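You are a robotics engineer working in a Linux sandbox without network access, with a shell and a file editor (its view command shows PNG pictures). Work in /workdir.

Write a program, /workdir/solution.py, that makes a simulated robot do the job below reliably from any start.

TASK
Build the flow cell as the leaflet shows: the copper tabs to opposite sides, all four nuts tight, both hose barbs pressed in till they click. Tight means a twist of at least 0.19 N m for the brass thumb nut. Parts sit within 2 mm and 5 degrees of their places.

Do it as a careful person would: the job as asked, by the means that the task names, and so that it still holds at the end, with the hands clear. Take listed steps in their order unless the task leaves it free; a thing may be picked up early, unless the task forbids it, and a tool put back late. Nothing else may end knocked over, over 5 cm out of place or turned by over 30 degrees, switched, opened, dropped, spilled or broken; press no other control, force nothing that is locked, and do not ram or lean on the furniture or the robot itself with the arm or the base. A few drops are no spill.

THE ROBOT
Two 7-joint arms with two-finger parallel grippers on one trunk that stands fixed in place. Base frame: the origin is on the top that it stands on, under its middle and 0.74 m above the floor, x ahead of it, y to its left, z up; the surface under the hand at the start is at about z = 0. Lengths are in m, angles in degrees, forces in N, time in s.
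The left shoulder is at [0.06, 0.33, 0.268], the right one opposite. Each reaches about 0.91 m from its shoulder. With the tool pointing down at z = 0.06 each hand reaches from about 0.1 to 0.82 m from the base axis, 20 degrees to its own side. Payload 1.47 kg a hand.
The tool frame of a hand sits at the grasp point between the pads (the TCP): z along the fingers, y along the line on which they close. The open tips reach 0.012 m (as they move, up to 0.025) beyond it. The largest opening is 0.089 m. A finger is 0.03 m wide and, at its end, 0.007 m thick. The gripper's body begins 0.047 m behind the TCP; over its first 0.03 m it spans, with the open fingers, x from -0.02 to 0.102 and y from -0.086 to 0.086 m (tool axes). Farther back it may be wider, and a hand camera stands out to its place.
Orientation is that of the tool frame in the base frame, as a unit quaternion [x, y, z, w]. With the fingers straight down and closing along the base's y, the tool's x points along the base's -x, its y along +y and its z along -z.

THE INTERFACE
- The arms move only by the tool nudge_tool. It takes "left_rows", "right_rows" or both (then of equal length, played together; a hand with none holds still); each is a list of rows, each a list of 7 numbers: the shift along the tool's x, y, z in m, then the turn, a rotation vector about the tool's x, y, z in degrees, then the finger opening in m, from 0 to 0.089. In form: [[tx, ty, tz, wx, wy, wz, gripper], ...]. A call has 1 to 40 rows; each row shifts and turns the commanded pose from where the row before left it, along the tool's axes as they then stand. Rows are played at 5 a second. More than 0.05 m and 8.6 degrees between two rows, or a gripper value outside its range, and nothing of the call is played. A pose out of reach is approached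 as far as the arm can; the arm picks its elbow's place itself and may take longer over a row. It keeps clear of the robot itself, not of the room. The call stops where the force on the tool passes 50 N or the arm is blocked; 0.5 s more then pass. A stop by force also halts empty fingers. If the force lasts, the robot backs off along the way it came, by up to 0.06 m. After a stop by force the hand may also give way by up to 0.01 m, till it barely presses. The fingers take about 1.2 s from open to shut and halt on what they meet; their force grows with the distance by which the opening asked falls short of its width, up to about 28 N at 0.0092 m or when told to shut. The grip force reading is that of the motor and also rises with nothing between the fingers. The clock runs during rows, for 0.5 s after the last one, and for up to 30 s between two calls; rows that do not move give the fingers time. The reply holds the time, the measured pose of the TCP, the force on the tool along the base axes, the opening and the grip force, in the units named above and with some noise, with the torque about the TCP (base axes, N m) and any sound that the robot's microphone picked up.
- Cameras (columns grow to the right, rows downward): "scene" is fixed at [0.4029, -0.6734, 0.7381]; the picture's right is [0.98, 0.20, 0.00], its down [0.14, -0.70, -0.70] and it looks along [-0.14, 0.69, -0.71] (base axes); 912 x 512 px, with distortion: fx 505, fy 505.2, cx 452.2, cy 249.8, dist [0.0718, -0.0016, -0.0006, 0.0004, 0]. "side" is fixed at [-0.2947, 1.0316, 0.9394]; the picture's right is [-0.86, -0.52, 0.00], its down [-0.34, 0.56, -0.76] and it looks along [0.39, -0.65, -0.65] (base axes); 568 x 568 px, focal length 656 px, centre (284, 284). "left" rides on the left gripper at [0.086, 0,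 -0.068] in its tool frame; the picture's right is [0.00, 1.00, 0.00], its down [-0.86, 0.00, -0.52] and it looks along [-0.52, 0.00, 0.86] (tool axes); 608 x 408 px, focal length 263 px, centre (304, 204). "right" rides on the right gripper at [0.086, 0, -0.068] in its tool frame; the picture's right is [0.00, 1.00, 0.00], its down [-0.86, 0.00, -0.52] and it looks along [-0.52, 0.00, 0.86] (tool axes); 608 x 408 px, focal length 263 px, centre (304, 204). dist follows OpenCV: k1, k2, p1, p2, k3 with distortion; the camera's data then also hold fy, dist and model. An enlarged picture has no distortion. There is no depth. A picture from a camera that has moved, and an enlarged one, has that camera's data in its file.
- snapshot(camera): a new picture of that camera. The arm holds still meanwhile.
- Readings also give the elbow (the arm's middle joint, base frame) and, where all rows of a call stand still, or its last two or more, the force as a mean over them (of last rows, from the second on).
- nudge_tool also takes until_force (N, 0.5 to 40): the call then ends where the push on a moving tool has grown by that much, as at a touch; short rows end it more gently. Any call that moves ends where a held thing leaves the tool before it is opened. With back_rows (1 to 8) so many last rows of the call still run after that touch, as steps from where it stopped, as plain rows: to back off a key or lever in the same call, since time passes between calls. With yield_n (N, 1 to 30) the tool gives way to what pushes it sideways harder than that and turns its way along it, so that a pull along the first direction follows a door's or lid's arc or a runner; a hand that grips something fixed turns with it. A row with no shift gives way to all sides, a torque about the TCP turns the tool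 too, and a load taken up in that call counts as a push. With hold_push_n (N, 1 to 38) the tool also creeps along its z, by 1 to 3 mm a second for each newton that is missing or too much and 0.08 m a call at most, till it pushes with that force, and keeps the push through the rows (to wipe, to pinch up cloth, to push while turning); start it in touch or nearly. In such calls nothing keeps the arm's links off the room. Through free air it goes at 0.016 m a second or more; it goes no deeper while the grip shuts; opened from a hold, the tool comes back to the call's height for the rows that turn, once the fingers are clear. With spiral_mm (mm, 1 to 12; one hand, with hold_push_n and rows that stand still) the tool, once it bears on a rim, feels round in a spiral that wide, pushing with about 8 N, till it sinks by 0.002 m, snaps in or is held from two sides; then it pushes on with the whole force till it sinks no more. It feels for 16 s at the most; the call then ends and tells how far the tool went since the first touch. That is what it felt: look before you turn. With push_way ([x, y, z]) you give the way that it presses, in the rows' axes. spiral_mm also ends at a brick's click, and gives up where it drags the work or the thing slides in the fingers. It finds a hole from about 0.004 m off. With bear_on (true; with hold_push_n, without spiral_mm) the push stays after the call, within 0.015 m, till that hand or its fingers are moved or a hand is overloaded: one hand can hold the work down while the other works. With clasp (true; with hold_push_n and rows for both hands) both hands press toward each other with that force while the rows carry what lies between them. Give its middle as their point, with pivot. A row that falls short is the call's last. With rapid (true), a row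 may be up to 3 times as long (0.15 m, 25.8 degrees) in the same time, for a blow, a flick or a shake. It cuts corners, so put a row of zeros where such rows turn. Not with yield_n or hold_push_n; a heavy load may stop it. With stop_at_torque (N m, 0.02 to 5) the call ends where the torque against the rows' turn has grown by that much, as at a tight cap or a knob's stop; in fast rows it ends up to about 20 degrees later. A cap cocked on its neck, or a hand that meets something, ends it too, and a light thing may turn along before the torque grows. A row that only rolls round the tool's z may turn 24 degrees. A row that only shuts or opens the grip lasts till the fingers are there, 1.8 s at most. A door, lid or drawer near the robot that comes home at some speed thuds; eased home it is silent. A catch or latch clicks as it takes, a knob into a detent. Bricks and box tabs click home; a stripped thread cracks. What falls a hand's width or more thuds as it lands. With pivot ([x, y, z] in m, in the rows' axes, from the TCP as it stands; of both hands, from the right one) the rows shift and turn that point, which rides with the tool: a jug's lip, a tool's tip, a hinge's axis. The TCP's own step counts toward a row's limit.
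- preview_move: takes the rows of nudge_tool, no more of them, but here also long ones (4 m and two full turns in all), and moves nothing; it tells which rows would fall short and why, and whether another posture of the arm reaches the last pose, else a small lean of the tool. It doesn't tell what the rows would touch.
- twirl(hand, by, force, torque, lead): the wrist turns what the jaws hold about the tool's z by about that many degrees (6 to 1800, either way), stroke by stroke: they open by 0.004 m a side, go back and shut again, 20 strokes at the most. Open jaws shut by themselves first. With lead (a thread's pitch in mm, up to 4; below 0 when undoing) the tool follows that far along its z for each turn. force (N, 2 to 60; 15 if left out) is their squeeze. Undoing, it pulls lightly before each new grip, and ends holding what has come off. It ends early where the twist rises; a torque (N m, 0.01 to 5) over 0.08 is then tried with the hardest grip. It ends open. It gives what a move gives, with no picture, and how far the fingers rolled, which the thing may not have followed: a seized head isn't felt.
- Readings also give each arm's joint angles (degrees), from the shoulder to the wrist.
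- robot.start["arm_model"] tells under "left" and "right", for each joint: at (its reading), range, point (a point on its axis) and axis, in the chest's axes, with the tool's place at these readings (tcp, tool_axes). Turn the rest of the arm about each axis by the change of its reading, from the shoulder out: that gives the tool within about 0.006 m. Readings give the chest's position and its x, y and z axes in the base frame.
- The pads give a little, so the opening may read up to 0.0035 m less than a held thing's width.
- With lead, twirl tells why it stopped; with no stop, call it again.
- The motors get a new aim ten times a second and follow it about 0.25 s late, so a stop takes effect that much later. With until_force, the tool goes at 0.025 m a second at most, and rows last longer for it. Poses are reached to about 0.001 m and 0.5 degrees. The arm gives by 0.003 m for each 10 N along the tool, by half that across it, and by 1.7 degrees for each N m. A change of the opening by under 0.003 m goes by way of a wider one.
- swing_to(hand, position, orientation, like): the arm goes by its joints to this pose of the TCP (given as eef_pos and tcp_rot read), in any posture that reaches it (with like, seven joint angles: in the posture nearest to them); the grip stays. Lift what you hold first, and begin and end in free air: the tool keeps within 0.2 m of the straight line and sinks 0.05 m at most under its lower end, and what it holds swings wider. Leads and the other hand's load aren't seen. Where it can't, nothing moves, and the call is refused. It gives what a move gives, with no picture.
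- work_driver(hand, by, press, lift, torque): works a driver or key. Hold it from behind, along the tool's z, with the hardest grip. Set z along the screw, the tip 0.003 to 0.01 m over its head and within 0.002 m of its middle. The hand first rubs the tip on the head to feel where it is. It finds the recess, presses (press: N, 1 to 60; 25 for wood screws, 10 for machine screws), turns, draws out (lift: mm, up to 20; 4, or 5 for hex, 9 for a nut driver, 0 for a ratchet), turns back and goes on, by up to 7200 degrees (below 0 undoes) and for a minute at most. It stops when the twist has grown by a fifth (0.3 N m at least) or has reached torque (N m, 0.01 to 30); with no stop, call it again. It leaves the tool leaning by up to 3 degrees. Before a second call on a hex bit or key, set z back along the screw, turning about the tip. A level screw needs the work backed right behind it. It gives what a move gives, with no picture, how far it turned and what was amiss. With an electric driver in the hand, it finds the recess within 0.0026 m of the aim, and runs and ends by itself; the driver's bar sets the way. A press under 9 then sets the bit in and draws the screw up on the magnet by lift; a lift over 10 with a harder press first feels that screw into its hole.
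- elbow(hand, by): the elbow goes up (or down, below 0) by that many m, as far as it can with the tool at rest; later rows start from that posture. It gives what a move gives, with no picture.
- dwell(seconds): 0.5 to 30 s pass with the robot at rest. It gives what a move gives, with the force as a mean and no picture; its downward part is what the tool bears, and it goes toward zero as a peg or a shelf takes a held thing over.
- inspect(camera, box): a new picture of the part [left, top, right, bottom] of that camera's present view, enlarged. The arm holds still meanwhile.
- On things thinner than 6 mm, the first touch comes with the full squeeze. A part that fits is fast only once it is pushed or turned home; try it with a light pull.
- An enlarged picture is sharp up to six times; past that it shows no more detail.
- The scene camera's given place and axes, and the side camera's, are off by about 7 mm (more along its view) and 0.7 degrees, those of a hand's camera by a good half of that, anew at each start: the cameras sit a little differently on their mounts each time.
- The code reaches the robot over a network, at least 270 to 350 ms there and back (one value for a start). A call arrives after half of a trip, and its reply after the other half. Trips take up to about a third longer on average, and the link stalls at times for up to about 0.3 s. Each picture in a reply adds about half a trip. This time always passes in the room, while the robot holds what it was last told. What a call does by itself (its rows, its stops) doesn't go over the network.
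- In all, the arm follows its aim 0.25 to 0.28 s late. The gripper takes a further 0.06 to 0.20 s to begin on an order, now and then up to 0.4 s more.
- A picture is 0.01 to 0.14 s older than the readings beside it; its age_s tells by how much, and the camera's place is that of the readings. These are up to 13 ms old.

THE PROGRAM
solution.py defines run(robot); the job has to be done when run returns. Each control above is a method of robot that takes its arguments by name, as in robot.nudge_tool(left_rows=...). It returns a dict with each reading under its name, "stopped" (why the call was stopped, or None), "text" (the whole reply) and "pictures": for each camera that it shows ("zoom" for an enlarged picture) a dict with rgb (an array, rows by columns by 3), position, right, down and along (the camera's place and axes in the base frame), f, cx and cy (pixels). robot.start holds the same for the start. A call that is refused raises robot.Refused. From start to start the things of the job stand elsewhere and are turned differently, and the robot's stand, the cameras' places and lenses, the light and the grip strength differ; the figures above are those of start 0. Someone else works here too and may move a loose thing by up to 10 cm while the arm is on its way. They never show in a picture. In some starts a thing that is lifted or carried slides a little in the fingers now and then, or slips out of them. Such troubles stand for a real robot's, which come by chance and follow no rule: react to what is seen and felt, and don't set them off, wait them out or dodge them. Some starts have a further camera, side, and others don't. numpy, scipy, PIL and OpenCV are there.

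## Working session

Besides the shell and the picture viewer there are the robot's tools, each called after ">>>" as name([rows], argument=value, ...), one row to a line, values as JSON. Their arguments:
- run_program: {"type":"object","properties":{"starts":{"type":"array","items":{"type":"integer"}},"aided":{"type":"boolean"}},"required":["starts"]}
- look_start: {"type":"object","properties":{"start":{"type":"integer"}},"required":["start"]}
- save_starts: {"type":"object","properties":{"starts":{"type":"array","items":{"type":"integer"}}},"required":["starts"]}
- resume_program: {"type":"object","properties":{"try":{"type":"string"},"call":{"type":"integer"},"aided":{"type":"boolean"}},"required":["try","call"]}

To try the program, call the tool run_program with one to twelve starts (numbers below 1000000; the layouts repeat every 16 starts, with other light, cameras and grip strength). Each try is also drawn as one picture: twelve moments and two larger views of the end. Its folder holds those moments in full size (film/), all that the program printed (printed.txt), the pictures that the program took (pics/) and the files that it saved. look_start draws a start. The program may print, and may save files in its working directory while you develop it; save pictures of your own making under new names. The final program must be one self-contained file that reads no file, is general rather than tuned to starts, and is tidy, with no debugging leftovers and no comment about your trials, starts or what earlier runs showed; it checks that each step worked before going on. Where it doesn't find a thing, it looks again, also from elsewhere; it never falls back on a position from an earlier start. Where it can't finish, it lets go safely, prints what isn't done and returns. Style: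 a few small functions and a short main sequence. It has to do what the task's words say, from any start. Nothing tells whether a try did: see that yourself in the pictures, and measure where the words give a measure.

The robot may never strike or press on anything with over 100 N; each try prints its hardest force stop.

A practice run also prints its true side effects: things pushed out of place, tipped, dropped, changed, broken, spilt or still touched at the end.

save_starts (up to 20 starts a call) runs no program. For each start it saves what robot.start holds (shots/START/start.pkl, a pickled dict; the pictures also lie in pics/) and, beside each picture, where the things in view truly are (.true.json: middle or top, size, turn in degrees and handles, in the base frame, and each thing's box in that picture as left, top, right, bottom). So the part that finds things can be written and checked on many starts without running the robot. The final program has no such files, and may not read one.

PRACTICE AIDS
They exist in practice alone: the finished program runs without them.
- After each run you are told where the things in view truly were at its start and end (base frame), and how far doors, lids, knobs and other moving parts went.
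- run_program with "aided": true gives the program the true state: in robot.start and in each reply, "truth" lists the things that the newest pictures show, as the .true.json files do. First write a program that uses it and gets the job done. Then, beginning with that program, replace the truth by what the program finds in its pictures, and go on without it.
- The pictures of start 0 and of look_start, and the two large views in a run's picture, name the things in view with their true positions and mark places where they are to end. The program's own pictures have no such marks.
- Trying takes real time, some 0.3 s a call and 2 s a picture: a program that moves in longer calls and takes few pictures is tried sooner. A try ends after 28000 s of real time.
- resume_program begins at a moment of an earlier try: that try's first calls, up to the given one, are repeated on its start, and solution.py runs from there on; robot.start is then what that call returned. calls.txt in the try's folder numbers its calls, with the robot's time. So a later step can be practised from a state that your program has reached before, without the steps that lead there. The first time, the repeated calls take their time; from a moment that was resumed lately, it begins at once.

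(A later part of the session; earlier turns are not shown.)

```bash
cd /workdir && cat src/c_*.py
```

```text
# ---------------------------------------------------------------- finding things by colour

CELL = .0025
DARK, WHITE = ((-.1, .06), (-.12, .04), (-3, -.7)), ((0, .08), (-.02, .08), (.35, 2))
COLOURS = {'collector': ((.35, .62), (.38, .6), (-.8, 1)), 'gasket': ((.7, 1.1), (.05, .3), (-.5, 1)),
           'membrane': ((.1, .33), (.75, 1.4), (-.3, 1)), 'nut': ((.1, .33), (.75, 1.4), (-.7, 1)),
           'end plate': ((-.8, -.5), (-.65, -.45), (-.7, 1)), 'graphite': DARK, 'washer': DARK, 'barb': DARK,
           'insulator': WHITE, 'base': WHITE,
           'rack': ((-.45, -.2), (-.36, -.15), (-1, .3)), 'bench': ((0, 0), (0, 0), (-.25, .15))}
SECTIONS = {'base': .018, 'graphite': .01, 'end plate': .01, 'washer': .005, 'nut': .008, 'barb': .015}
WINDOWS = {'gasket': (.025, .017), 'membrane': (.023, .015), 'end plate': (.03, .017)}


def likeness(view, *kinds):
    """How much each pixel looks like one of some kinds of things, from 0 to 1."""
    likes = []
    for kind in kinds:
        low, high = np.float32(COLOURS[kind]).T
        slack = np.float32([.05, .05, .2] if kind == 'bench' else [.1, .15, .25])
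        likes.append(np.exp(-np.sum((np.maximum(np.maximum(low - view.tones, view.tones - high), 0) / slack) ** 2, -1)))
    return np.max(likes, 0)


def overlay(views, points, *kinds):
    """The likeness of a grid of points, as all views together have it."""
    trust = np.array([view.trust(points) for view in views])
    likes = [sample(likeness(view, *kinds), view.project(points)) for view in views]
    return np.float32(np.sum(trust * likes, 0) / (trust.sum(0) + .01))


@lru_cache(None)
def template(kind, yaw):
    """A filter that answers to the cross section of a part."""
    steps, height = CELL * np.arange(-36, 37), SECTIONS.get(kind, .002)
    points = np.stack(np.meshgrid(steps, steps, [height], indexing='ij'), -1)[:, :, 0] @ rot('z', yaw)
    gap = distance(SOLIDS[kind][(SOLIDS[kind][:, 5] < height) & (height < SOLIDS[kind][:, 6])], points)
    window = np.all(np.abs(points[..., :2]) < WINDOWS.get(kind, 0), -1)
    solid, ring = (gap < 0) & ~window, (gap > .005) & (gap < .013) | window
    return np.float32(solid / solid.sum() - 1.5 * ring / ring.sum())


def spot(kind, views, grid, heights=(0, .013)):
    """The places of a kind of thing on a part of the bench, the likeliest first, each with its score."""
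    tried, scores, found = [], [], []
    for height in heights:
        likes, factor = overlay(views, grid + (height + SECTIONS.get(kind, .002)) * Z, kind), 1
        if COLOURS[kind] is DARK and kind in ROUND:
            stem = cv2.dilate(overlay(views, grid + (height + .03) * Z, kind), np.ones((3, 3)))
            factor = .5 + stem if kind == 'barb' else 1 - stem * (len(views) > 1)
        for yaw in range(0, 1 if kind in ROUND else 360 if kind == 'collector' else 180, 6):
            tried.append(Pose(height * Z, rot('z', yaw)))
            scores.append(cv2.filter2D(likes, -1, template(kind, yaw), borderType=cv2.BORDER_CONSTANT) * factor)
    best, which = np.max(scores, 0), np.argmax(scores, 0)
    if kind in (*ROUND, 'base') and max(heights) < .02:
        best *= 1 - np.minimum(4 * cv2.blur(overlay(views, grid, 'rack', 'end plate'), (25, 25) if kind in ROUND else (51, 51)), .7)
    while best.max() > .12 and len(found) < 40:
        at = np.unravel_index(best.argmax(), best.shape)
        found.append((best[at], tried[which[at]] + grid[at]))
        best[np.linalg.norm(grid - grid[at], axis=2) < (.02 if kind in ROUND else .05)] = 0
    return found


@lru_cache(None)
def skin(kind):
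    """The coloured surface of a shape as small patches: their places from its middle, and their normals times their areas."""
    solids = SOLIDS[kind]
    points = np.random.default_rng(0).uniform(corners(solids).min(0), corners(solids).max(0), (90000, 3))
    points = points[(np.abs(distance(solids, points) + .0003) < .0003) & np.any(np.abs(points[:, :2]) > WINDOWS.get(kind, 0), 1)]
    normals = unit(np.stack([distance(solids, points + 1e-5 * axis) - distance(solids, points) for axis in (X, Y, Z)], 1))
    patches = np.unique(np.c_[points / (.002 + solids[0, 2] / 6), normals].round(), axis=0, return_inverse=True)[1].ravel()
    members = patches == np.flatnonzero(np.bincount(patches) > len(points) / 1000)[:, None]
    return members @ points / members.sum(1, keepdims=True) - middle(kind), members @ normals / len(points)


def evidence(view, kind, known):
    """How much each pixel speaks for a stray part; big patches and known things of its colour don't."""
    like, same = likeness(view, kind), np.zeros(view.rgb.shape[:2], np.uint8)
    for thing in sorted(known, key=lambda thing: thing.pose.p[2]):
        for prism in SOLIDS[thing.kind][:2]:
            paint(same, view.project(thing.pose.out(corners(prism[None]))), COLOURS[thing.kind][:2] == COLOURS[kind][:2])
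    size = 1000 * SOLIDS[kind][0, 2]
    speaks = 1.8 * like - .8 - cv2.blur(like, (int(4 * size) + 20,) * 2)
    speaks = np.where(cv2.dilate(same, np.ones((5, 5))), np.minimum(speaks, 0), speaks) * view.unmasked
    return np.pad(cv2.GaussianBlur(speaks, (0, 0), .5 + size / 20)[1:-1, 1:-1], 1)


def hunt(kind, views, known, near):
    """The likeliest poses of a part that may lie, lean or stand anyhow, found by its colour."""
    maps, (points, normals), chance = [evidence(view, kind, known) for view in views], skin(kind), np.random.default_rng(0)

    def score(p, R):
        world = p[:, None] + points @ R.transpose(0, 2, 1)
        total = 50 * np.minimum(world[..., 2].min(1), 0) - .3 * np.linalg.norm((p - near)[:, :2], axis=1)
        for view, image in zip(views, maps):
            ray = view.camera.p - p
            areas = np.maximum((unit(ray)[:, None] @ R)[:, 0] @ normals.T, 0) * .06 / np.sum(ray ** 2, 1, keepdims=True)
            total += np.sum(areas * sample(image, view.project(world)), 1)
        return total

    grid = np.concatenate([level(near[:2], (.17, .17), .005) + z * Z for z in np.arange(.002, .11, .005)])
    seeds = grid.reshape(-1, 3)[np.argsort(-sum(sample(image, view.project(grid)) for image, view in zip(maps, views)).ravel())[:600]]
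    p, R, size = np.repeat(seeds, 8, 0), Rotation.random(8 * len(seeds), 0).as_matrix(), SOLIDS[kind][0, 2]
    best = np.argsort(-score(p, R))
    for count, spread in zip(np.geomspace(400, 20, 60).astype(int), np.geomspace(.5, .04, 60)):
        twists = chance.normal(size=(12 * count, 6)) * chance.uniform(size=(12 * count, 1)) * spread
        twists[::12] = 0
        p, R = np.repeat(p[best[:count]], 12, 0) + size * twists[:, :3] / 2, np.repeat(R[best[:count]], 12, 0) @ turned(twists[:, 3:])
        scores = score(p, R)
        best = scores.reshape(-1, 12).argmax(1) + np.arange(0, len(p), 12)
        best = best[np.argsort(-scores[best])]
    found = []
    for i in best:
        pose = Pose(p[i] - R[i] @ middle(kind), R[i])
        if all(distance(SOLIDS[kind], other.into(pose.out(cloud(kind)))).max() > size / 5 for _, other in found):
            found.append((scores[i], pose))
    return found


def sunk(kind, pose, covers):
    """If a small part would reach into the bench top or into a big thing."""
    core = pose.out(.55 * middle(kind) + .45 * cloud(kind))
    gaps = [distance(prisms[:2], frame.into(core)).min() for frame, prisms in covers if prisms[0, 2] > .02]
    return kind in ROUND and (pose.out(cloud(kind))[:, 2].min() < -.0025 or min(gaps, default=0) < -.001)


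def polish(kind, pose, views, covers, tries, give=FREE):
    """Fits a shape's edges, beginning again near the best pose so far till nearly all of them are met."""
    def refine(start):
        end, share = fit(kind, start, views, give, covers=covers)
        return end, share * (.4 if sunk(kind, end, covers) else 1)

    best, chance, size = refine(pose), np.random.default_rng(0), np.abs(cloud(kind)).max()
    spread = np.minimum(give, (.002 if kind in ROUND else .006) * np.repeat((1, 1 / size), 3))
    for attempt in range(tries):
        if best[1] > (.7 if kind in ('barb', 'base') else .8):
            break
        pose = best[0].nudged(chance.normal(size=6) * chance.integers(2, size=6) * spread) if attempt else pose
        best = max(best, refine(fit(kind, pose, views, give, (.004, .003, .003, .002), covers=covers)[0]), key=share_of)
    return best


def share_of(fitted):
    return fitted[1]


def estimate(kind, rough, wide, close, covers, askew=False):
    """Fits a part's pose, first to its colour, then to its edges; a round one that may be askew is tried all ways."""
    maps, found = [likeness(view, kind) for view in wide], [polish(kind, rough, close, covers, 1)]
    leans = [rot('y', 180)] + [rot('z', yaw) @ rot('y', tilt) for tilt in (40, 90, 140) for yaw in range(0, 360, 60)]
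    for lean in [np.eye(3)] + leans * (askew and kind in ROUND):
        if max(found, key=share_of)[1] < .7 + .1 * askew:
            pose = rough @ Pose(middle(kind) - lean @ middle(kind), lean)
            if len(found) == 1:
                give = FREE if askew or kind not in ROUND else FREE * [1, 1, 1, .01, .01, .01]
                pose = fit(kind, pose, wide, give, COARSE, maps, covers)[0]
            found.append(polish(kind, fit(kind, pose, close, give, (.003, .003, .002), covers=covers)[0], close, covers, 1))
    pose, share = polish(kind, max(found, key=share_of)[0], close, covers, 40)
    if kind == 'nut':
        flipped = polish(kind, pose @ Pose(.017 * Z, rot('x', 180)), close, covers, 4)
        pose, share = flipped if flipped[1] > share - .05 * pose.R[2, 2] else (pose, share)
    return righted(kind, pose), share


def righted(kind, pose):
    """Of the poses in which a shape looks the same, the one with its top up and, if it is round, its y axis level."""
    if pose.R[2, 2] < 0 and kind not in ('nut', 'barb', 'end plate'):
        pose = pose @ Pose(2 * middle(kind), rot('x', 180))
    if kind in ROUND:
        x, y, z = pose.R[:, 2]
        pose = Pose(pose.p, rot('z', np.degrees(np.arctan2(y, x))) @ rot('y', np.degrees(np.arctan2(np.hypot(x, y), z))))
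    return pose if kind == 'end plate' else levelled(pose)


def base_likeness(pose, views):
    """How well the base's edges are met near a pose in the three views that show that place best."""
    shares = []
    for view in sorted(views, key=lambda view: view.trust(pose.p[None, None])[0, 0])[-3:]:
        rough = fit('base', pose, [view], FLAT, COARSE, [likeness(view, 'base')])[0]
        shares.append(polish('base', rough, [view], (), 4, FLAT)[1])
    return np.mean(shares)


def bulky(views, grid):
    """How high the big things round the work may stand: they rise steeply, and those at the back have upright sides."""
    floor = cv2.blur(overlay(views, grid, 'bench', 'rack', 'end plate', 'gasket', 'collector', 'membrane'), (3, 3)) > .45
    labels = cv2.connectedComponents(np.uint8(floor), connectivity=4)[1]
    covered = np.uint8(labels != np.bincount(labels[floor]).argmax())
    depth = CELL * cv2.distanceTransform(covered, cv2.DIST_L2, 5)
    near = CELL * cv2.distanceTransform(np.uint8(depth < .064), cv2.DIST_L2, 5) < .09
    broad = cv2.dilate(cv2.erode(covered, np.ones((61, 61))), np.ones((61, 67))) * (grid[..., 0] > .4)
    return np.minimum(2.4 * np.maximum(depth * near, CELL * np.cumsum(np.maximum.accumulate(broad), 0)), .28)


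def clutter(views, kind, pose):
    """Low things round a part on the bench top: where no view shows that top."""
    grid = level(pose.p[:2], (.08, .08), CELL) + .005 * Z
    clear = np.max([sample(likeness(view, 'bench'), view.project(grid)) * (view.trust(grid) > .1) for view in views], 0)
    points = grid[(clear < .45) & (pose.out(middle(kind))[2] < middle(kind)[2] + .007)] + .005 * Z
    return points[distance(SOLIDS[kind], pose.into(points)) > .007]
```

```bash
cd /workdir && cat src/d_*.py src/e_*.py
```

```text
# ---------------------------------------------------------------- arms

UPPER_ARM, FOREARM, WRIST = np.array([(.0525, 0, .293), (.3425, 0, .0775), (.076, 0, -.247)])
OPEN = .089


def down(yaw, lean=0):
    """The tool pointing down, its camera looking toward yaw, leaning about the line on which it closes."""
    return rot('z', yaw) @ np.diag([-1., 1, -1]) @ rot('y', lean)


def wrap(degrees):
    return (degrees + 180) % 360 - 180


def tip(width):
    """How far the finger tips reach beyond the TCP."""
    return np.sqrt(.055 ** 2 - (width / 2 - .009) ** 2) - .03


def fingers(width):
    """The fingers as prisms in the tool frame."""
    half, end = 500 * width, 1000 * tip(width)
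    parts = ((3.5, 3.5, end - 10, end), (5.5, 5.5, end - 26, end - 10), (12, 14, -47, end - 26))
    return mm(*[(0, side * (half + y), 15, b, 0, low, high) for side in (1, -1) for y, b, low, high in parts])


def gripper(width):
    """The fingers, the gripper's body, the camera and the wrist."""
    return np.r_[fingers(width), mm((0, 0, 20, 86, 0, -80, -47), (85, 0, 17, 47, 0, -100, -50),
                                    (30, 0, 68, 45, 20, -140, -72), disc(45, -290, -140))]


def inverse_kinematics(pose):
    """The postures of a right arm with its shoulder at the origin that reach a pose, and their elbows."""
    roll = np.tile(np.arange(-174, 175, 3.), 2)
    side = np.repeat([1, -1], len(roll) // 2)
    hand = pose.R @ np.diag([1., -1, -1]) @ rot('z', roll)
    wrist, axis = pose.p - hand @ WRIST, hand[:, :, 1]
    a, b = np.linalg.norm(UPPER_ARM), np.linalg.norm(FOREARM)
    with np.errstate(invalid='ignore'):
        bend = np.arccos((np.sum(wrist ** 2, 1) - a * a - b * b) / (2 * a * b))
        bend = 90 + np.degrees(bend - np.arctan2(*UPPER_ARM[::-2]) + np.arctan2(*FOREARM[::-2]))
        span = rot('y', 90 - bend) @ UPPER_ARM + FOREARM
        flat = wrist - axis * np.sum(wrist * axis, 1)[:, None]
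        cosine = span[:, :1] / np.linalg.norm(flat, axis=1)[:, None]
        along = unit(flat) * cosine + np.cross(axis, unit(flat)) * side[:, None] * np.sqrt(1 - cosine ** 2)
        up = (wrist - along * span[:, :1]) / span[:, 2:]
        fore = np.stack([along, np.cross(up, along), up], -1)
        upper, M = fore @ rot('y', 90 - bend), fore.transpose(0, 2, 1) @ hand
        angles = np.degrees([np.arctan2(upper[:, 1, 2], upper[:, 0, 2]), np.arccos(np.clip(upper[:, 2, 2], -1, 1)),
                             np.arctan2(upper[:, 2, 1], -upper[:, 2, 0]), np.radians(bend),
                             np.arctan2(M[:, 2, 1], M[:, 1, 1]), np.arctan2(M[:, 0, 2], M[:, 0, 0]) + np.pi / 2,
                             np.radians(roll)]).T
        angles = np.r_[angles, angles * [1, -1, 1, 1, 1, 1, 1] + [180, 0, 180, 0, 0, 0, 0]]
        return wrap(angles), np.tile(upper @ UPPER_ARM, (2, 1))


class Hand:
    """One arm with its gripper and its camera."""

    def __init__(self, robot, name):
        self.robot, self.name, self.lens = robot, name, Lens()
        model, self.picture = robot.start['arm_model'][name], robot.start['pictures'][name]
        self.shoulder = np.add(robot.start['chest position'], model['point'][0])
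        self.limits = np.array(model['range']).T
        self.side = 1 if name == 'left' else -1
        self.read(robot.start)
        self.aim, self.grip, self.clicked = self.pose, min(self.width, OPEN), False
        self.mount = self.pose.inverse() @ View(self.picture, self.lens).told

    def read(self, reply):
        own = {key.split('_', 1)[1]: value for key, value in reply.items() if key.startswith(self.name + '_')}
        self.pose = Pose(own['eef_pos'], Rotation.from_quat(own['tcp_rot']).as_matrix())
        self.joints, self.elbow = np.array(own['joint angles']), np.array(own['elbow'])
        self.width, self.force = own['gripper_width'], np.array(own['ft_force'])

    def call(self, control, aim=None, **arguments):
        """Uses a control that moves the arm, and keeps track of the pose that the arm was told."""
        try:
            reply = getattr(self.robot, control)(**arguments)
        except self.robot.Refused as refusal:
            raise Refusal(f'{control} was refused: {refusal}')
        self.read(reply)
        self.clicked = 'snap' in str(reply.get('heard'))
        if aim is None or reply['stopped']:
            aim = self.pose
        error = np.r_[self.pose.p - aim.p, turn_of(self.pose.R @ aim.R.T)]
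        short = 'out of reach' in reply['text'] and np.linalg.norm(error * np.repeat((1, .1), 3)) > .006
        self.aim = self.pose if short else aim.nudged(.35 * error)
        if 'left the tool' in str(reply['stopped']):
            raise Trouble('it slipped out of the fingers')
        if short:
            raise Refusal(f'the {self.name} hand fell short')
        return reply

    def postures(self, pose):
        """The postures that reach a pose, the easiest first, and how awkward they are."""
        angles, elbows = inverse_kinematics(pose + -self.shoulder)
        angles[:, ::2] *= -self.side
        with np.errstate(invalid='ignore'):
            margins = np.minimum(angles - self.limits[0], self.limits[1] - angles)
            fine = (margins.min(1) > 3) & (np.abs(angles[:, 3] - 98) < 56) & (elbows[:, 2] > -.02)
        angles, margins, elbows = angles[fine], margins[fine], elbows[fine]
        cost = np.sum(np.maximum(1 - margins / 25, 0) ** 2, 1) * 3 + (.3 - elbows[:, 2]) * 3
        cost += np.abs(angles[:, 4]) / 90 + np.abs(angles[:, 2]) / 200 + (np.maximum(70 - angles[:, 3], 0) / 20) ** 2
        return angles[np.argsort(cost)], np.sort(cost)

    def strain(self, *poses):
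        """How awkward the hardest of some poses is."""
        return max(min(self.postures(pose)[1], default=np.inf) for pose in poses)

    def rows(self, path, step, turn=8.5):
        """The rows that lead along a path, each with the pose that it ends in."""
        rows, at = [], self.aim
        for goal in path:
            shift, angle = goal.p - at.p, turn_of(at.R.T @ goal.R)
            count = int(max(np.linalg.norm(shift) / step, np.degrees(np.linalg.norm(angle)) / turn) + 1)
            for _ in range(count):
                row = [*(shift @ at.R / count).tolist(), *np.degrees(angle / count).tolist(), self.grip]
                at = Pose(at.p + shift / count, at.R @ turned(angle / count))
                rows.append((row, at))
        return rows

    def hindrance(self, *path):
        """What keeps the arm from getting along a path from where it stands, if anything."""
        text = self.robot.preview_move(**{self.name + '_rows': [row for row, _ in self.rows(path, 1, 170)]})['text']
        note('preview', text[:400]) if 'every row is in reach' not in text else None  #D
        return None if 'every row is in reach' in text else text

    def move(self, *path, step=.045, **options):
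        """Goes straight from pose to pose; tells why it stopped, if it did."""
        rows = self.rows([*path, path[-1]], step)
        for first in range(0, len(rows), 40):
            batch, poses = zip(*rows[first:first + 40])
            reply = self.call('nudge_tool', poses[-1], **{self.name + '_rows': list(batch)}, **options)
            if reply['stopped']:
                return reply['stopped']

    def shift(self, *path, step=.045):
        """A move through free air, which nothing should stop."""
        stopped = self.move(*path, step=step)
        if stopped:
            raise Trouble(f'the {self.name} hand was {stopped}')

    def rub(self, centre, radius, twist=0):
        """Goes to and fro through centre in ever shorter strokes, each in another direction."""
        sizes = np.linspace(1, .3, 14)
        self.shift(centre, *[Pose(centre.p + rot('z', 164 * i) @ X * radius * size, rot('z', (-1) ** i * twist * size) @ centre.R)
                             for i, size in enumerate(sizes)], centre, step=.0022)

        self.grip = float(np.clip(opening, 0, OPEN))
        self.call('nudge_tool', self.aim, **{self.name + '_rows': [[0] * 6 + [self.grip]] * 2})

    def squeeze(self, width):
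        """Grips something about so wide, with the full force but no further; tells if there is something."""
        self.set_grip(width - .011)
        if self.holding and self.grip > max(self.width - .0065, .003):
            self.set_grip(self.width - .01)
        return self.holding

    @property
    def holding(self):
        return self.width > self.grip + .001

    def swing(self, pose, posture):
        """Changes the arm's posture on the way to a pose, in stages so that the tool strays little."""
        joints, route = self.joints, self.route(pose)
        stages = int(np.abs(posture - joints).max() / 70) + 1
        for stage in range(1, stages + 1):
            goal = route[(len(route) - 1) * stage // stages]
            goal += max(pose.p[2] - goal.p[2], 0) * Z
            like = joints + (posture - joints) * stage / stages
            if self.call('swing_to', goal, hand=self.name, position=goal.p.tolist(), like=like.tolist(),
                         orientation=Rotation.from_matrix(goal.R).as_quat().tolist())['stopped']:
                raise Trouble(f'the {self.name} arm met something')

    def bearing(self, pose):
        return np.degrees(np.arctan2(*(pose.p - self.shoulder)[1::-1]))

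    def route(self, goal):
        """A way to goal: round the arm's column, the wrist turning the way that it has room."""
        start = self.aim
        sweep = self.bearing(goal) - self.bearing(start)
        spin = wrap(goal.yaw - start.yaw) + np.array([0, 360, -360])
        spin = spin[np.argmin(np.abs(self.joints[6] + self.side * (spin - sweep)))]
        lean = turn_of(start.R.T @ rot('z', -spin) @ goal.R)
        least = min(.27, apart(start, Pose(self.shoulder)), apart(goal, Pose(self.shoulder)))
        path = []
        for s in np.linspace(0, 1, 2 + int(max(apart(start, goal) / .04, np.hypot(spin, np.degrees(np.linalg.norm(lean))) / 8))):
            p = start.p * (1 - s) + goal.p * s
            out = (p - self.shoulder) * [1, 1, 0]
            p += unit(out) * max(least - np.linalg.norm(out), 0)
            path.append(Pose(p, rot('z', spin * s) @ start.R @ turned(lean * s)))
        return path

    def tucked(self, pose):
        """A pose set upright and drawn up and in toward the arm's column, where the arm has room to swing."""
        out = (pose.p - self.shoulder) * [1, 1, 0]
        return Pose(self.shoulder + unit(out) * np.clip(np.linalg.norm(out), .23, .34) - .02 * Z, down(pose.yaw + 180))

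    def facing(self, target, yaw, slant, reach):
        """The tool pose whose camera sees target toward yaw, slant degrees from straight down."""
        R = down(yaw, np.degrees(np.arccos(self.mount.R[2, 2])) - slant)
        return Pose(target - R @ self.mount.out(reach * Z), R)

    def look(self, points=None):
        """Takes a picture, enlarged round some points if they are given."""
        if points is None:
            picture = self.robot.snapshot(camera=self.name)['pictures'][self.name]
        else:
            frame = View(self.picture, self.lens)
            frame.told = self.pose @ self.mount
            uv, size = frame.project(points), np.array(frame.rgb.shape[1::-1])
            half = size / 2 * np.clip(np.max((np.ptp(uv, axis=0) + 30) / size), 1 / 5, 1)
            middle = np.clip((uv.min(0) + uv.max(0)) / 2, half, size - half)
            box = np.r_[middle - half, middle + half].tolist()
            picture = self.robot.inspect(camera=self.name, box=box)['pictures']['zoom']
        return View(picture, self.lens, [(self.pose, fingers(self.width))])
# ---------------------------------------------------------------- what is known of the bench

GRIPS = {'collector': (.052, -.002), 'graphite': (.052, .004), 'gasket': (.052, -.002),
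         'membrane': (.052, -.0015), 'insulator': (.052, -.001), 'end plate': (.034, .0135),
         'washer': (.016, .001), 'nut': (.0256, .0075), 'barb': (.014, .011)}
LYING_BARB = Pose((-.0178, 0, .0347), down(0, -25)), Pose((-.0203, 0, .0317), down(180, 83))
LEANS = 50, 30
PLAY, NUT_UP, NUT_DOWN = .01, .0886, .0825
WHOLE_BENCH = level((.36, .05), (.42, 1), CELL)
Grip = namedtuple('Grip', 'cost pose width final')


class Thing:
    """A part, with the low things round it that the fingers should avoid, and what was tried on it so far."""

    def __init__(self, kind, pose):
        self.kind, self.pose, self.snags = kind, pose, np.zeros((0, 3))
        self.failures, self.drags, self.holders, self.dropped = [], [], [], False

    @property
    def middle(self):
        return self.pose.out(middle(self.kind))

    @property
    def cloud(self):
        return self.pose.out(cloud(self.kind))

    def coincides(self, pose):
        return apart(self.pose, pose) < (.015 if self.kind in ROUND else .04)

    def gap(self, points):
        """How far points are from it, seen from above."""
        return np.linalg.norm(self.cloud[:, :2] - points[..., None, :2], axis=-1).min(-1)


def grasp(kind, spin, lean=0, slide=0):
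    """The tool's pose in the frame of a part that it holds."""
    width, height = GRIPS[kind]
    R = down(spin, lean)
    pad = np.array([-.01 * np.sign(np.round(R[2, 0], 3)), 0, tip(width)])
    return Pose(rot('z', spin) @ [slide, 0, height + .005 * abs(R[2, 0])] - R @ pad, R)


def plain_grips(kind):
    """The grips across a part's width or its tab; with the final ones it may be put in at once."""
    width, spins, grips = GRIPS[kind][0], range(0, 360, 15 if kind in ROUND else 180), []
    slides = (0, .009, -.009) if kind in ROUND else (0,) if kind == 'end plate' else np.linspace(-.048, .048, 9)
    for lean, spin, slide in product((0, 15, -15, 30, -30, 45, -45), spins, slides):
        if not (lean and slide and kind in ROUND):
            final = abs(slide) < .03 and (abs(lean) < 30 or kind not in ('washer', 'nut'))
            grips.append(Grip(abs(lean) / 10 + abs(slide) * (200 if kind in ROUND else 60), grasp(kind, spin, lean, slide), width, final))
    if kind == 'collector':
        grips += [Grip(2, grasp(kind, spin) + (.061, 0, tip(.02) - tip(width)), .02, False) for spin in spins]
    return grips + [Grip(1, pose, width, True) for pose in LYING_BARB if kind == 'barb']


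def residue(R):
    """How many degrees a part stays tilted when it is laid down; the tool may lean further with its camera up."""
    return max(np.degrees(np.arccos(np.clip(-R[2, 2], -1, 1))) - LEANS[int(R[2, 0] < .1)], 0)


def odd_grips(thing):
    """Grips on what stands up of a part that lies askew, just to get it out and to right it."""
    points, size, below, grips = skin(thing.kind)[0], SOLIDS[thing.kind][0, 2], -thing.pose.R[2], []
    slides, depths = ((0, .0105, -.0105), (size + .002, size - .002)) if thing.kind in ROUND else ((0, .018, -.018, .036, -.036), (.012, .007))
    acrosses = rot('z', np.arange(0, 360, 30)) @ Y if thing.kind in ROUND and below[2] > .9 else (Y, -Y, Z, -Z)
    for across, lean, slide, depth in product(acrosses, (0, 22, -22, 45, -45, 60, -60), slides, depths):
        if abs(below @ across) < .8:
            sideways = unit(np.cross(across, below))
            R = np.c_[sideways, across, np.cross(sideways, across)] @ rot('y', lean)
            band = (points @ R)[np.abs(points @ R[:, 0] - slide) < .012]
            end = band[:, 2].min(initial=1) + depth
            between = band[band[:, 2] < end, 1]
            if len(between) > 2:
                width = np.ptp(between) + .0006
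                pose = Pose(middle(thing.kind) + R @ [slide, between.min() + np.ptp(between) / 2, end - tip(width)], R)
                if R[2, 2] < .8 and width < OPEN - PLAY and (thing.pose @ pose).out(corners(fingers(width)))[:, 2].min() > 0:
                    cost = (residue(R) / 32) ** 2 + abs(lean) / 60 + 30 * abs(slide) + 200 * (depths[0] - depth)
                    grips.append(Grip(3.5 + cost + abs(across[2]) * (thing.kind in ROUND), pose, width, False))
    return grips


def backed(pose, by):
    return pose @ Pose(-by * Z)


def clearance(pose, prisms, points):
    """How far some prisms that ride on the tool stay from points."""
    near = points[np.linalg.norm((points - pose.p)[:, :2], axis=1) < .26]
    return distance(prisms, pose.into(near)).min(initial=.15)


def by_cost(items):
    return sorted(items, key=lambda item: item[0])


class Bench:
    """The hands, the things round them, and the ways between these."""

    def __init__(self, robot):
        self.hands, self.able, self.busy = [Hand(robot, 'left'), Hand(robot, 'right')], [], None
        self.base, self.built, self.loose, self.absent, self.wanted = None, [], [], [], []
        self.tall = self.vacant = np.zeros((0, 3))
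        self.load, self.grip, self.held, self.surveys, self.wall = None, None, None, 0, np.inf

    def things(self, but=None):
        return [thing for thing in (self.base, *self.built, *self.loose) if thing and thing is not but]

    def obstacles(self, but=None):
        return np.concatenate([self.tall, *[thing.cloud for thing in self.things(but)]])

    def covers(self, near=None):
        """What stands on the base and may hide things; for a part, the base and its neighbours too."""
        things = self.built + ([self.base, *self.loose] if near else [])
        return [(thing.pose, SOLIDS[thing.kind]) for thing in things
                if not near or thing is not near and apart(thing.pose, near.pose) < .15]

    def move_base(self, pose):
        before, pose = self.base.pose.inverse(), Pose(pose.p * [1, 1, 0], rot('z', pose.yaw))
        for thing in self.built:
            thing.pose = pose @ before @ thing.pose
        self.base.pose = pose

    def plausible(self, kind, pose, but=None):
        """If a thing may lie somewhere: not in a place that something else is known to take."""
        for thing in self.things(but):
            if thing in self.loose and thing.kind == kind and thing.coincides(pose):
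                return False
            if thing.kind == 'base':
                in_the_way = pose.p[2] < .012
            else:
                alike = thing in self.loose or thing.kind in ROUND and (thing.kind == 'nut') == (kind == 'nut')
                in_the_way = kind in ROUND and alike and thing.middle[2] > pose.p[2] - .007
            if in_the_way and thing.gap(pose.p) < .007:
                return False
        feet = [Pose(), *(Pose(hand.shoulder) for hand in self.hands)]
        return min(apart(pose, foot) for foot in feet) > .08 and np.linalg.norm(self.tall[:, :2] - pose.p[:2], axis=1).min(initial=1) > .005

    def park(self, hand):
        bearing = 65 * hand.side
        self.travel(hand, Pose(hand.shoulder + rot('z', bearing) @ [.43, 0, .08], down(bearing + 180)), alone=False)

    def way(self, hand, goal):
        """A route to goal that keeps off the wall and goes over what stands on the bench; a load is carried low."""
        points, body, route = self.obstacles(self.load), gripper(hand.width), hand.route(goal)
        if self.load:
            load = self.held.out(corners(SOLIDS[self.load.kind]))
            body = np.r_[body, mm(disc(1000 * np.hypot(*load.T[:2]).max() + 10, -47, 1000 * load[:, 2].max()))]
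        for i, pose in enumerate(route[1:-1], 1):
            pose += (min(0, self.wall - .02 - pose.out(corners(body))[:, 0].max()), 0, .055 - pose.out(load)[:, 2].min() if self.load else 0)
            while pose.p[2] < .36 and clearance(pose, body, points) < .015:
                pose += .01 * Z
            route[i] = pose
        heights = np.pad([pose.p[2] for pose in route], 1)
        return [Pose([*pose.p[:2], heights[i:i + 3].max()], pose.R) for i, pose in enumerate(route)] + [goal]

    def travel(self, hand, goal, *then, alone=True):
        """Takes a hand through free air to goal, in a posture from which it can go on to further poses."""
        if alone and self.busy is not hand:
            self.park(self.hands[hand is self.hands[0]])
            self.busy = hand
        if hand.elbow[2] < .42:
            hand.call('elbow', hand.aim, hand=hand.name, by=.2)
        postures = hand.postures((goal, *then)[-1])[0]
        others = [posture for posture in postures if np.abs(posture - postures[0]).max() > 90]
        twisted = not self.load and any(abs(hand.joints[i]) > 100 > abs(posture[i]) for posture in postures[:1] for i in (2, 4))
        for posture in [None][twisted:] + list(postures[:1]) + others[:1]:
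            if posture is not None:
                with suppress(Refusal):
                    hand.shift(*self.way(hand, hand.tucked(hand.aim)))
                if hand.pose.p[2] > .13:
                    with suppress(Refusal):
                        hand.swing(hand.tucked(goal), posture)
            route = self.way(hand, goal)
            hindrance = hand.hindrance(route[0], *route[-2:0:-4][::-1], goal, *then)
            if not hindrance:
                return hand.shift(*route)
            if 'no clear posture' in hindrance:
                break
        raise Refusal(f'the {hand.name} hand finds no way')

    def free(self, hand, pose, width, points, gap):
        """If the gripper has room at a pose."""
        shape = gripper(width)
        posts = [(arm.shoulder, .068 if arm is hand else .14) for arm in self.hands] + [(.268 * Z, .05)]
        body = pose.out(corners(shape[6:]))
        return (all(clearance(pose, shape, top + np.arange(-.26, .08, .02)[:, None] * Z) > room for top, room in posts)
                and body[:, 2].min() > .015 and body[:, 0].max() < self.wall - .01 and clearance(pose, shape, points) > gap)

    def viewpoint(self, hand, target, slant, reach, taken=(), aside=0):
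        """A handy tool pose for a look at target, if it can be from another side than those taken."""
        points, found = self.obstacles(), []
        screens = points[(points[:, 2] > target[2] + .025) & (np.linalg.norm(points - target, axis=1) < reach)]
        for yaw in range(0, 360, 20):
            pose = hand.facing(target + rot('z', yaw) @ Y * aside, yaw, slant, reach)
            cost = hand.strain(pose)
            if cost < 3 and all(apart(pose, other) > .02 for other in taken) and self.free(hand, pose, OPEN, points, .02):
                off_line = np.linalg.norm(np.cross(screens - target, unit((pose @ hand.mount).p - target)), axis=1)
                cost += 2 * (off_line.min(initial=1) < .02) + abs(wrap(pose.yaw - hand.pose.yaw)) / 200
                found.append((cost - min([70] + [abs(wrap(pose.yaw - other.yaw)) for other in taken]) / 15, pose))
        if not found:
            raise Refusal(f'the {hand.name} hand has no place to look from')
        return by_cost(found)[0][1]

    def effort(self, hand, tool, width, points):
        """How awkward it is to let go of a load with the tool at a pose."""
        strain = hand.strain(tool, tool + .07 * Z)
        if strain > 4 or not self.free(hand, tool + .002 * Z, width + .006, points, .001):
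            return np.inf
        return strain + 100 * max(.006 - clearance(tool, gripper(width + .006), points), 0)

    def delivery(self, hand, thing, held, target):
        """Of the poses that a held part may be given at target, the handiest, with its cost."""
        points = self.obstacles(thing)
        points = points[points[:, 2] > target.p[2] + .004]
        spins = range(0, 360, 20 if thing.kind in ROUND else 360 if thing.kind == 'collector' else 180)
        poses = [target @ Pose(R=rot('z', spin)) for spin in spins]
        return by_cost([(self.effort(hand, pose @ held.inverse(), GRIPS[thing.kind][0], points), pose) for pose in poses])[0]

    def plan(self, thing, target):
        """The best way to take a thing up: a hand and a grip."""
        points, deliveries, best = self.obstacles(thing), {}, (30, None, None)
        for grip, hand in product(by_cost(plain_grips(thing.kind) + odd_grips(thing)), self.able):
            tool, width = thing.pose @ grip.pose, grip.width + PLAY
            cost = grip.cost + (tool.tilt / 40) ** 2 + .4 * (hand is not self.busy) + .4 * thing.holders.count(hand)
            cost += sum(.4 + 4 * (np.linalg.norm(turn_of(R.T @ tool.R)) < .5) for other, R in thing.failures if other is hand)
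            if cost > best[0] or tool.R[2, 2] > -.4 or tool.out(corners(fingers(width)))[:, 2].min() < -.0035:
                continue
            cost += min(np.clip(1 - distance(fingers(width), tool.into(thing.snags)) / .003, 0, 1).sum() / 4, 12)
            cost += hand.strain(tool, backed(tool, .07)) if cost < best[0] else 0
            if cost > best[0] or not self.free(hand, tool, width, points, -.002):
                continue
            key = hand, (round(grip.pose.R[2, 0], 2), grip.cost) if thing.kind in ROUND else id(grip)
            if target and grip.final and key not in deliveries:
                deliveries[key] = self.delivery(hand, thing, grip.pose.inverse(), target)[0]
            gap = clearance(tool, gripper(width), points)
            cost += 150 * max(.008 - gap, 0) + 4 * (gap < 0) + (min(deliveries.get(key, 0), 7) if grip.final else 4)
            best = by_cost([best, (cost, hand, grip)])[0]
        return best[1:]
```

```bash
cd /workdir && sed -n 1,300p src/f_*.py
```

```text
# ---------------------------------------------------------------- looking

SWEEPS = {'left': ((90, (.1, .3, .5, .7, .9)), (-90, (.4, .2, 0))), 'right': ((-90, (-.2, -.4, -.6)), (90, (-.3, -.1, .1)))}


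def survey(bench):
    """Takes pictures along the whole bench, each time from other places, and maps what is free of it."""
    offset, views = ((.36, 0, 0), (.31, -.06, 0), (.4, .05, 0))[bench.surveys % 3], []
    bench.surveys += 1
    for hand in sorted(bench.hands, key=lambda hand: hand is not bench.busy):
        hand.grip, own = OPEN, []
        for yaw, places in SWEEPS[hand.name]:
            for y in places:
                with suppress(Trouble):
                    bench.travel(hand, hand.facing(offset + y * Y, yaw, 41, .48))
                    own.append(hand.look())
        if own:
            hand.lens.tint = np.median(np.concatenate([view.bench_samples() for view in own]), 0)[:2]
        views += own
    if not views:
        raise Trouble('the hands get nowhere to look round')
    chart(bench, views)
    return views


def chart(bench, views):
    """Notes where the wall and big things stand and where the bench top is vacant; far from the base, nothing counts as free."""
    heights, top = bulky(views, WHOLE_BENCH)[::4, ::4], overlay(views, WHOLE_BENCH, 'bench') > .6
    bench.wall, grid = WHOLE_BENCH[top.sum(1) * CELL > .25, 0, 0].max(initial=.6), WHOLE_BENCH[::4, ::4]
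    if bench.able:
        heights = np.maximum(heights, .2 * (np.abs(grid[..., 1] - bench.base.pose.p[1]) > .64))
    lowest = cv2.erode(heights, np.ones((3, 3)))
    sides = [grid[(lowest < z - .03) & (z < heights)] + (z - .03) * Z for z in np.arange(.04, .28, .02)]
    bench.tall = np.concatenate([(grid + heights[..., None] * Z)[heights > 0], *sides])
    room = cv2.distanceTransform(np.uint8(top), cv2.DIST_L2, 5) * CELL
    bench.vacant = WHOLE_BENCH[::8, ::8][room[::8, ::8] > .06]
    note('wall', bench.wall)  #D


def calibrate(bench, hand):
    """Looks at the base from several sides: tells where it is, and how the hand's camera sits."""
    views, places, pose = [], [], bench.base.pose
    for slant, reach, aside in ((36, .22, .07), (48, .25, 0), (36, .22, -.07), (26, .2, 0), (40, .21, 0)):
        with suppress(Trouble):
            places.append(bench.viewpoint(hand, pose.p + .04 * Z, slant, reach, places, aside))
    if len(places) < 4:
        return
    for place in sorted(places, key=lambda place: wrap(place.yaw - hand.bearing(place))):
        with suppress(Trouble):
            bench.travel(hand, place)
            views.append(hand.look(bench.base.cloud))
    for reaches in ((.01, .008, .006, .005, .004), (.004, .003, .003, .002), FINE, FINE):
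        pose, share = fit('base', pose, views, FLAT, reaches, lens=hand.lens)
    note('calibrated', hand.name, len(views), pose, share, hand.lens.error.p * 1e3, np.degrees(turn_of(hand.lens.error.R)) * 10)  #D
    dump('calib', views=views, start=bench.base.pose)  #D
    if share > .6 and len(views) > 3:
        bench.base.pose = pose
        bench.able.append(hand)
    else:
        hand.lens.error = Pose()


def find_base(bench):
    """Finds the base, with its x axis to the robot's left, and calibrates the cameras on it."""
    for _ in range(3):
        views, bench.base = survey(bench), None
        spots = [pose for _, pose in spot('base', views, WHOLE_BENCH, (0,))
                 if bench.plausible('base', pose) and min(apart(pose, Pose(hand.shoulder)) for hand in bench.hands) < .6]
        pose, share = max([(pose, base_likeness(pose, views)) for pose in spots[:12]], key=share_of, default=(None, 0))
        note('base', pose, share)  #D
        if share > .38:
            bench.base = Thing('base', pose)
            for hand in sorted(bench.hands, key=lambda hand: hand is not bench.busy):
                calibrate(bench, hand)
            if bench.able:
                return views
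    raise Trouble('the base is not found')


def list_parts(bench, views):
    """Lists the parts that are still wanted where the views show them."""
    chart(bench, views)
    bench.loose = []
    for kind in sorted(set(bench.wanted), key=lambda kind: (kind in ROUND, kind)):
        found = []
        for score, pose in spot(kind, views, WHOLE_BENCH):
            doubts = sum(thing.kind == kind and thing.coincides(pose) for thing in bench.absent)
            found.append((-score * .4 ** (doubts + (apart(pose, bench.base.pose) > .55)), pose))
        for cost, pose in by_cost(found):
            if sum(thing.kind == kind for thing in bench.loose) < bench.wanted.count(kind) and bench.plausible(kind, pose):
                bench.loose.append(Thing(kind, pose))
                note('listed', kind, pose, -cost)  #D


def guess(bench, thing, views, expected):
    """Where wide views show a thing that was expected somewhere; three or more also show one that lies askew."""
    centre = expected.out(middle(thing.kind))
    if len(views) > 2:
        found = [pose for _, pose in hunt(thing.kind, views, bench.things(thing), centre)]
    else:
        spots = spot(thing.kind, views, level(centre[:2], (.16, .16), CELL), np.arange(0, .1 if expected.p[2] > .023 else .02, .013))
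        found = [pose for _, pose in by_cost([(score * (3 * apart(pose, expected) - 1), pose) for score, pose in spots])]
    note('sighted', thing.kind, found[:3])  #D
    return next((pose for pose in found if bench.plausible(thing.kind, pose, thing)), expected)


def stations(bench, first, thing):
    """Takes a hand from place to place round a thing, and then the other hand; yields the hand at each."""
    for hand in sorted(bench.able, key=lambda hand: hand is not first):
        places = []
        for slant, reach in ((42, .27),) * 4 + ((30, .27), (52, .33)):
            hand.grip = OPEN
            with suppress(Refusal):
                places.append(bench.viewpoint(hand, thing.middle, slant, reach, places))
                bench.travel(hand, places[-1])
                yield hand


def merit(fitted):
    """How much a fit says: a barb's edges show less well than others, and a small ring is met by chance."""
    pose, share, kind = fitted
    return share + .04 * (kind == 'barb') - (.05 + .1 * (10 < pose.tilt < 80)) * (kind == 'washer')


def locate(bench, first, thing):
    """Looks at a thing from two sides or more, and follows it if it was moved; tells if it was made out."""
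    expected, wide, close, best = thing.pose, [], [], (thing.pose, 0, thing.kind)
    kinds = {'washer', 'barb'} & {*bench.wanted} if thing.kind in ('washer', 'barb') else {thing.kind}
    for count, hand in enumerate(islice(stations(bench, first, thing), 4), 1):
        wide.append(hand.look())
        thing.pose = guess(bench, thing, wide, expected)
        close.append(hand.look(thing.cloud))
        if count > 1:
            dump(thing.kind, wide=wide, close=close, rough=thing.pose, expected=expected, covers=bench.covers(thing), known=[[t.kind, t.pose] for t in bench.things(thing)])  #D
            views = [near if near.inside(near.project(thing.cloud)).mean() > .7 else far for near, far in zip(close, wide)][-3:]
            fits = [(*estimate(kind, thing.pose, wide[-3:], views, bench.covers(thing), count > 2), kind) for kind in sorted(kinds)]
            best = max((best[0], best[1] - .06, best[2]), *fits, key=merit)
            note('measured', fits)  #D
            for view in views: sketch(best[2], view, [(best[2], best[0])], bench.covers(thing))  #D
            if merit(best) > .72 - .05 * (count > 2):
                break
    pose, _, kind = best
    if merit(best) > .45:
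        thing.kind, thing.pose, thing.snags = kind, pose, np.r_[thing.snags, clutter(wide, kind, pose)]
    return merit(best) > .45


def measure(bench, thing, target=None):
    """Measures a loose part with the hand that is likely to take it."""
    listed = Thing(thing.kind, thing.pose)
    hand = bench.plan(thing, target)[0] or min(bench.able, key=lambda hand: abs(apart(Pose(hand.shoulder), thing.pose) - .4))
    if not locate(bench, hand, thing):
        bench.loose = [other for other in bench.loose if other is not thing and not (thing.dropped and other.kind == thing.kind)]
        bench.absent.append(listed)
        raise Trouble('it is not where it seemed to be')
    if thing.kind != listed.kind:
        raise Trouble(f'what was taken for it is a {thing.kind}')


def follow_base(bench):
    """Finds the base again, near its place or by what lies on top of it."""
    views = [hand.look() for hand in islice(stations(bench, bench.busy, bench.base), 2)]
    top, before = [thing for thing in (bench.base, *bench.built) if thing.kind not in ROUND][-1], bench.base.pose
    spots = spot(top.kind, views, level(before.p[:2], (.16, .16), CELL), top.pose.p[2:]) if views else []
    fits = [(before, .45)]
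    for pose in [before] + [pose for _, pose in spots[:3]]:
        bench.move_base(Pose(pose.p, rot('z', wrap(2 * (pose.yaw - before.yaw)) / 2) @ before.R))
        fits.append(polish('base', bench.base.pose, views, bench.covers(), 0, FLAT))
        bench.move_base(fit('base', bench.base.pose, views, FLAT, COARSE, covers=bench.covers())[0])
        fits.append(polish('base', bench.base.pose, views, bench.covers(), 4, FLAT))
    note('followed', before, fits)  #D
    bench.move_base(max(fits, key=share_of)[0])
    for view in views: sketch('followed', view, [('base', bench.base.pose)], bench.covers())  #D


def track(bench, mark, view, thing):
    """Measures where the cell stands, by its base or its end plate, while thing hides a part of it."""
    covers = [(other.pose, SOLIDS[other.kind]) for other in (*bench.built, thing) if other is not mark]
    pose, share = polish(mark.kind, mark.pose, [view], covers, 8, NEAR)
    if share < .55:
        rough = fit(mark.kind, mark.pose, [view], FLAT, COARSE[2:], covers=covers)[0]
        further, more = polish(mark.kind, rough, [view], covers, 8, FLAT)
        pose, share = (further, more) if more > share + .1 else (pose, share)
    note('mark', pose, share)  #D
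    if share < .45:
        sketch('lost' + thing.kind, view, [(mark.kind, pose)])  #D
        raise Trouble('the cell is not made out')
    bench.move_base(pose @ mark.pose.inverse() @ bench.base.pose)


def sight_cell(bench, hand, thing):
    """Measures the cell anew, and a part on or over it; tells if that part was made out."""
    mark = next((other for other in bench.built if other.kind == 'end plate'), bench.base)
    view, place, held = hand.look(np.r_[thing.cloud, mark.cloud]), bench.base.pose.inverse() @ thing.pose, thing is bench.load
    dump('cell', view=view, base=bench.base.pose, kind=thing.kind, pose=thing.pose, covers=bench.covers(thing), held=held)  #D
    if thing.kind != 'end plate':
        track(bench, mark, view, thing)
    thing.pose = thing.pose if held else bench.base.pose @ place
    give = FREE / 10 if held else UPRIGHT if thing.kind in ROUND else SEATED
    pose, share = polish(thing.kind, thing.pose, [view], bench.covers(thing), 16, give)
    if thing.kind in ROUND and held and abs(pose.p[2] - thing.pose.p[2]) < .003:
        pose = fit(thing.kind, Pose([*pose.p[:2], thing.pose.p[2]], pose.R), [view], LEVEL, (.003, .002, *FINE))[0]
    note('cell', thing.kind, bench.base.pose.inverse() @ pose, share, 'world', pose, 'moved', np.linalg.norm(pose.p - thing.pose.p) * 1e3)  #D
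    sketch('cell' + thing.kind, view, [(thing.kind, pose), (mark.kind, mark.pose)])  #D
    if share > .5:
        thing.pose = levelled(pose, 2.5 if held and thing.kind not in ROUND else 5)
    return share > .5


# ---------------------------------------------------------------- handling

def lower(hand, goal, force=4):
    """Goes to goal by touch, the last of the way slowly; tells how far before it the hand was stopped."""
    if np.linalg.norm(goal.p - hand.aim.p) < .008 or not hand.move(backed(goal, .005), step=.004, until_force=force):
        hand.move(goal, step=.001, until_force=force)
    return (goal.p - hand.pose.p) @ goal.R[:, 2]


def approach(bench, thing, target):
    """Brings a hand over a measured thing, ready to grip it; gives that hand and its grip, if there is a way."""
    for _ in range(6):
        hand, grip = bench.plan(thing, target)
        if not hand:
            break
        hand.grip, tool = grip.width + PLAY, thing.pose @ grip.pose
        thing.failures.append((hand, tool.R))
        note('plan', hand.name, grip.cost, grip.pose, grip.width, grip.final, tool)  #D
        with suppress(Refusal):
            bench.travel(hand, backed(tool, .075), tool)
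            return hand, grip
    return None, None


def way_out(bench, thing):
    """The level shift that takes a part farthest from the things round it, and that has not failed at this place."""
    points = np.r_[bench.obstacles(thing), thing.snags]
    points = points[np.linalg.norm((points - thing.middle)[:, :2], axis=1) < .15]
    shifts = rot('z', np.arange(0, 360, 15)) @ X * .04
    crowding = np.array([sum(np.exp(-thing.gap(points - shift * part) / .006).sum() for part in (.3, .6, 1)) for shift in shifts])
    repeats = sum(unit(shifts) @ unit(shift) > .6 for pose, shift in thing.drags if apart(pose, thing.pose) < .006)
    return shifts[np.argmin(crowding + 1e4 * repeats)]


def drag(bench, thing):
    """Pulls a part away from what hems it in, with the finger tips pressed on its top."""
    shift, points, thing.failures = way_out(bench, thing), bench.obstacles(thing), []
    flat = thing.kind not in ROUND and thing.pose.tilt < 45
    width, yaw = (.062, thing.pose.yaw + 90) if flat else (.002, np.degrees(np.arctan2(shift[1], shift[0])) + 90)
    top = [*(thing.middle + .1 * shift)[:2], thing.cloud[:, 2].max() + tip(width)]
    tools = [(hand, Pose(top, down(yaw + spin))) for hand in bench.able for spin in range(0, 360, 180 if flat else 45)]
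    ways = [(hand.strain(tool, tool + shift), hand, tool) for hand, tool in tools if bench.free(hand, tool, width, points, -.002)]
    thing.drags.append((thing.pose, shift))
    for _, hand, tool in by_cost(ways)[:4]:
        hand.grip = width
        note('drag', hand.name, tool, shift * 1e3)  #D
        with suppress(Refusal):
            bench.travel(hand, tool + .03 * Z, tool, tool + shift)
            hand.move(Pose([*tool.p[:2], tip(width)], tool.R), step=.002, until_force=4)
            pressed = hand.aim + -.004 * Z
            hand.move(pressed, pressed + shift, step=.004)
            thing.pose, thing.snags = thing.pose + shift / 2, np.zeros((0, 3))
            return hand.shift(hand.aim + .04 * Z, step=.01)


def take(bench, thing, target=None):
    """Grips a measured thing; if it lies on the stack, with the finger tips clear of the plate under it."""
    on_base = bench.base.gap(thing.middle) < .004
    hand, grip = approach(bench, thing, target) if on_base or len(thing.failures) < 3 else (None, None)
    if not hand:
        if thing.kind in ROUND or not on_base:
            drag(bench, thing)
        raise Trouble('no hand gets at it where it lies')
    tool, view = thing.pose @ grip.pose, hand.look(thing.cloud)
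    pose, share = fit(thing.kind, thing.pose, [view], FREE / 30, covers=bench.covers(thing))
    note('hover', pose, share)  #D
    sketch('hover' + thing.kind, view, [(thing.kind, pose)], bench.covers(thing))  #D
    if grip.final and (share < .4 or apart(pose, thing.pose) > .003):
        thing.failures.pop()
        raise Trouble('it has moved')
    if thing.pose.tilt < 20:
        hand.shift(backed(tool, .024))
    stacked = grip.final and bench.built and on_base and thing.pose.p[2] < bench.built[-1].cloud[:, 2].max() + .003
    early = lower(hand, backed(tool, max(.0003 - GRIPS[thing.kind][1], 0) if stacked else 0))
    note('early', early * 1e3)  #D
    if early > .0025:
        tips = product(np.linspace(-.014, .014, 12), np.array([1, -1]) * (grip.width / 2 + .008), [tip(grip.width) - .003])
        thing.snags = np.r_[thing.snags, hand.pose.out(list(tips))]
    if early > .0035:
        raise Trouble('the fingers meet something beside it')
    if early > .001:
        hand.move(backed(hand.aim, .0005))
    if not hand.squeeze(grip.width) or abs(hand.width - grip.width) > (.004 if grip.final else .009):
        hand.set_grip(max(grip.width, hand.width) + PLAY)
        raise Trouble('the fingers missed it')
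    thing.holders.append(hand)
    bench.load, bench.grip, thing.dropped, thing.failures = thing, grip._replace(width=hand.width), False, []
    bench.held = grip.pose.inverse() + hand.pose.into(tool.p) * [1, 0, 1]


def lift(bench):
```

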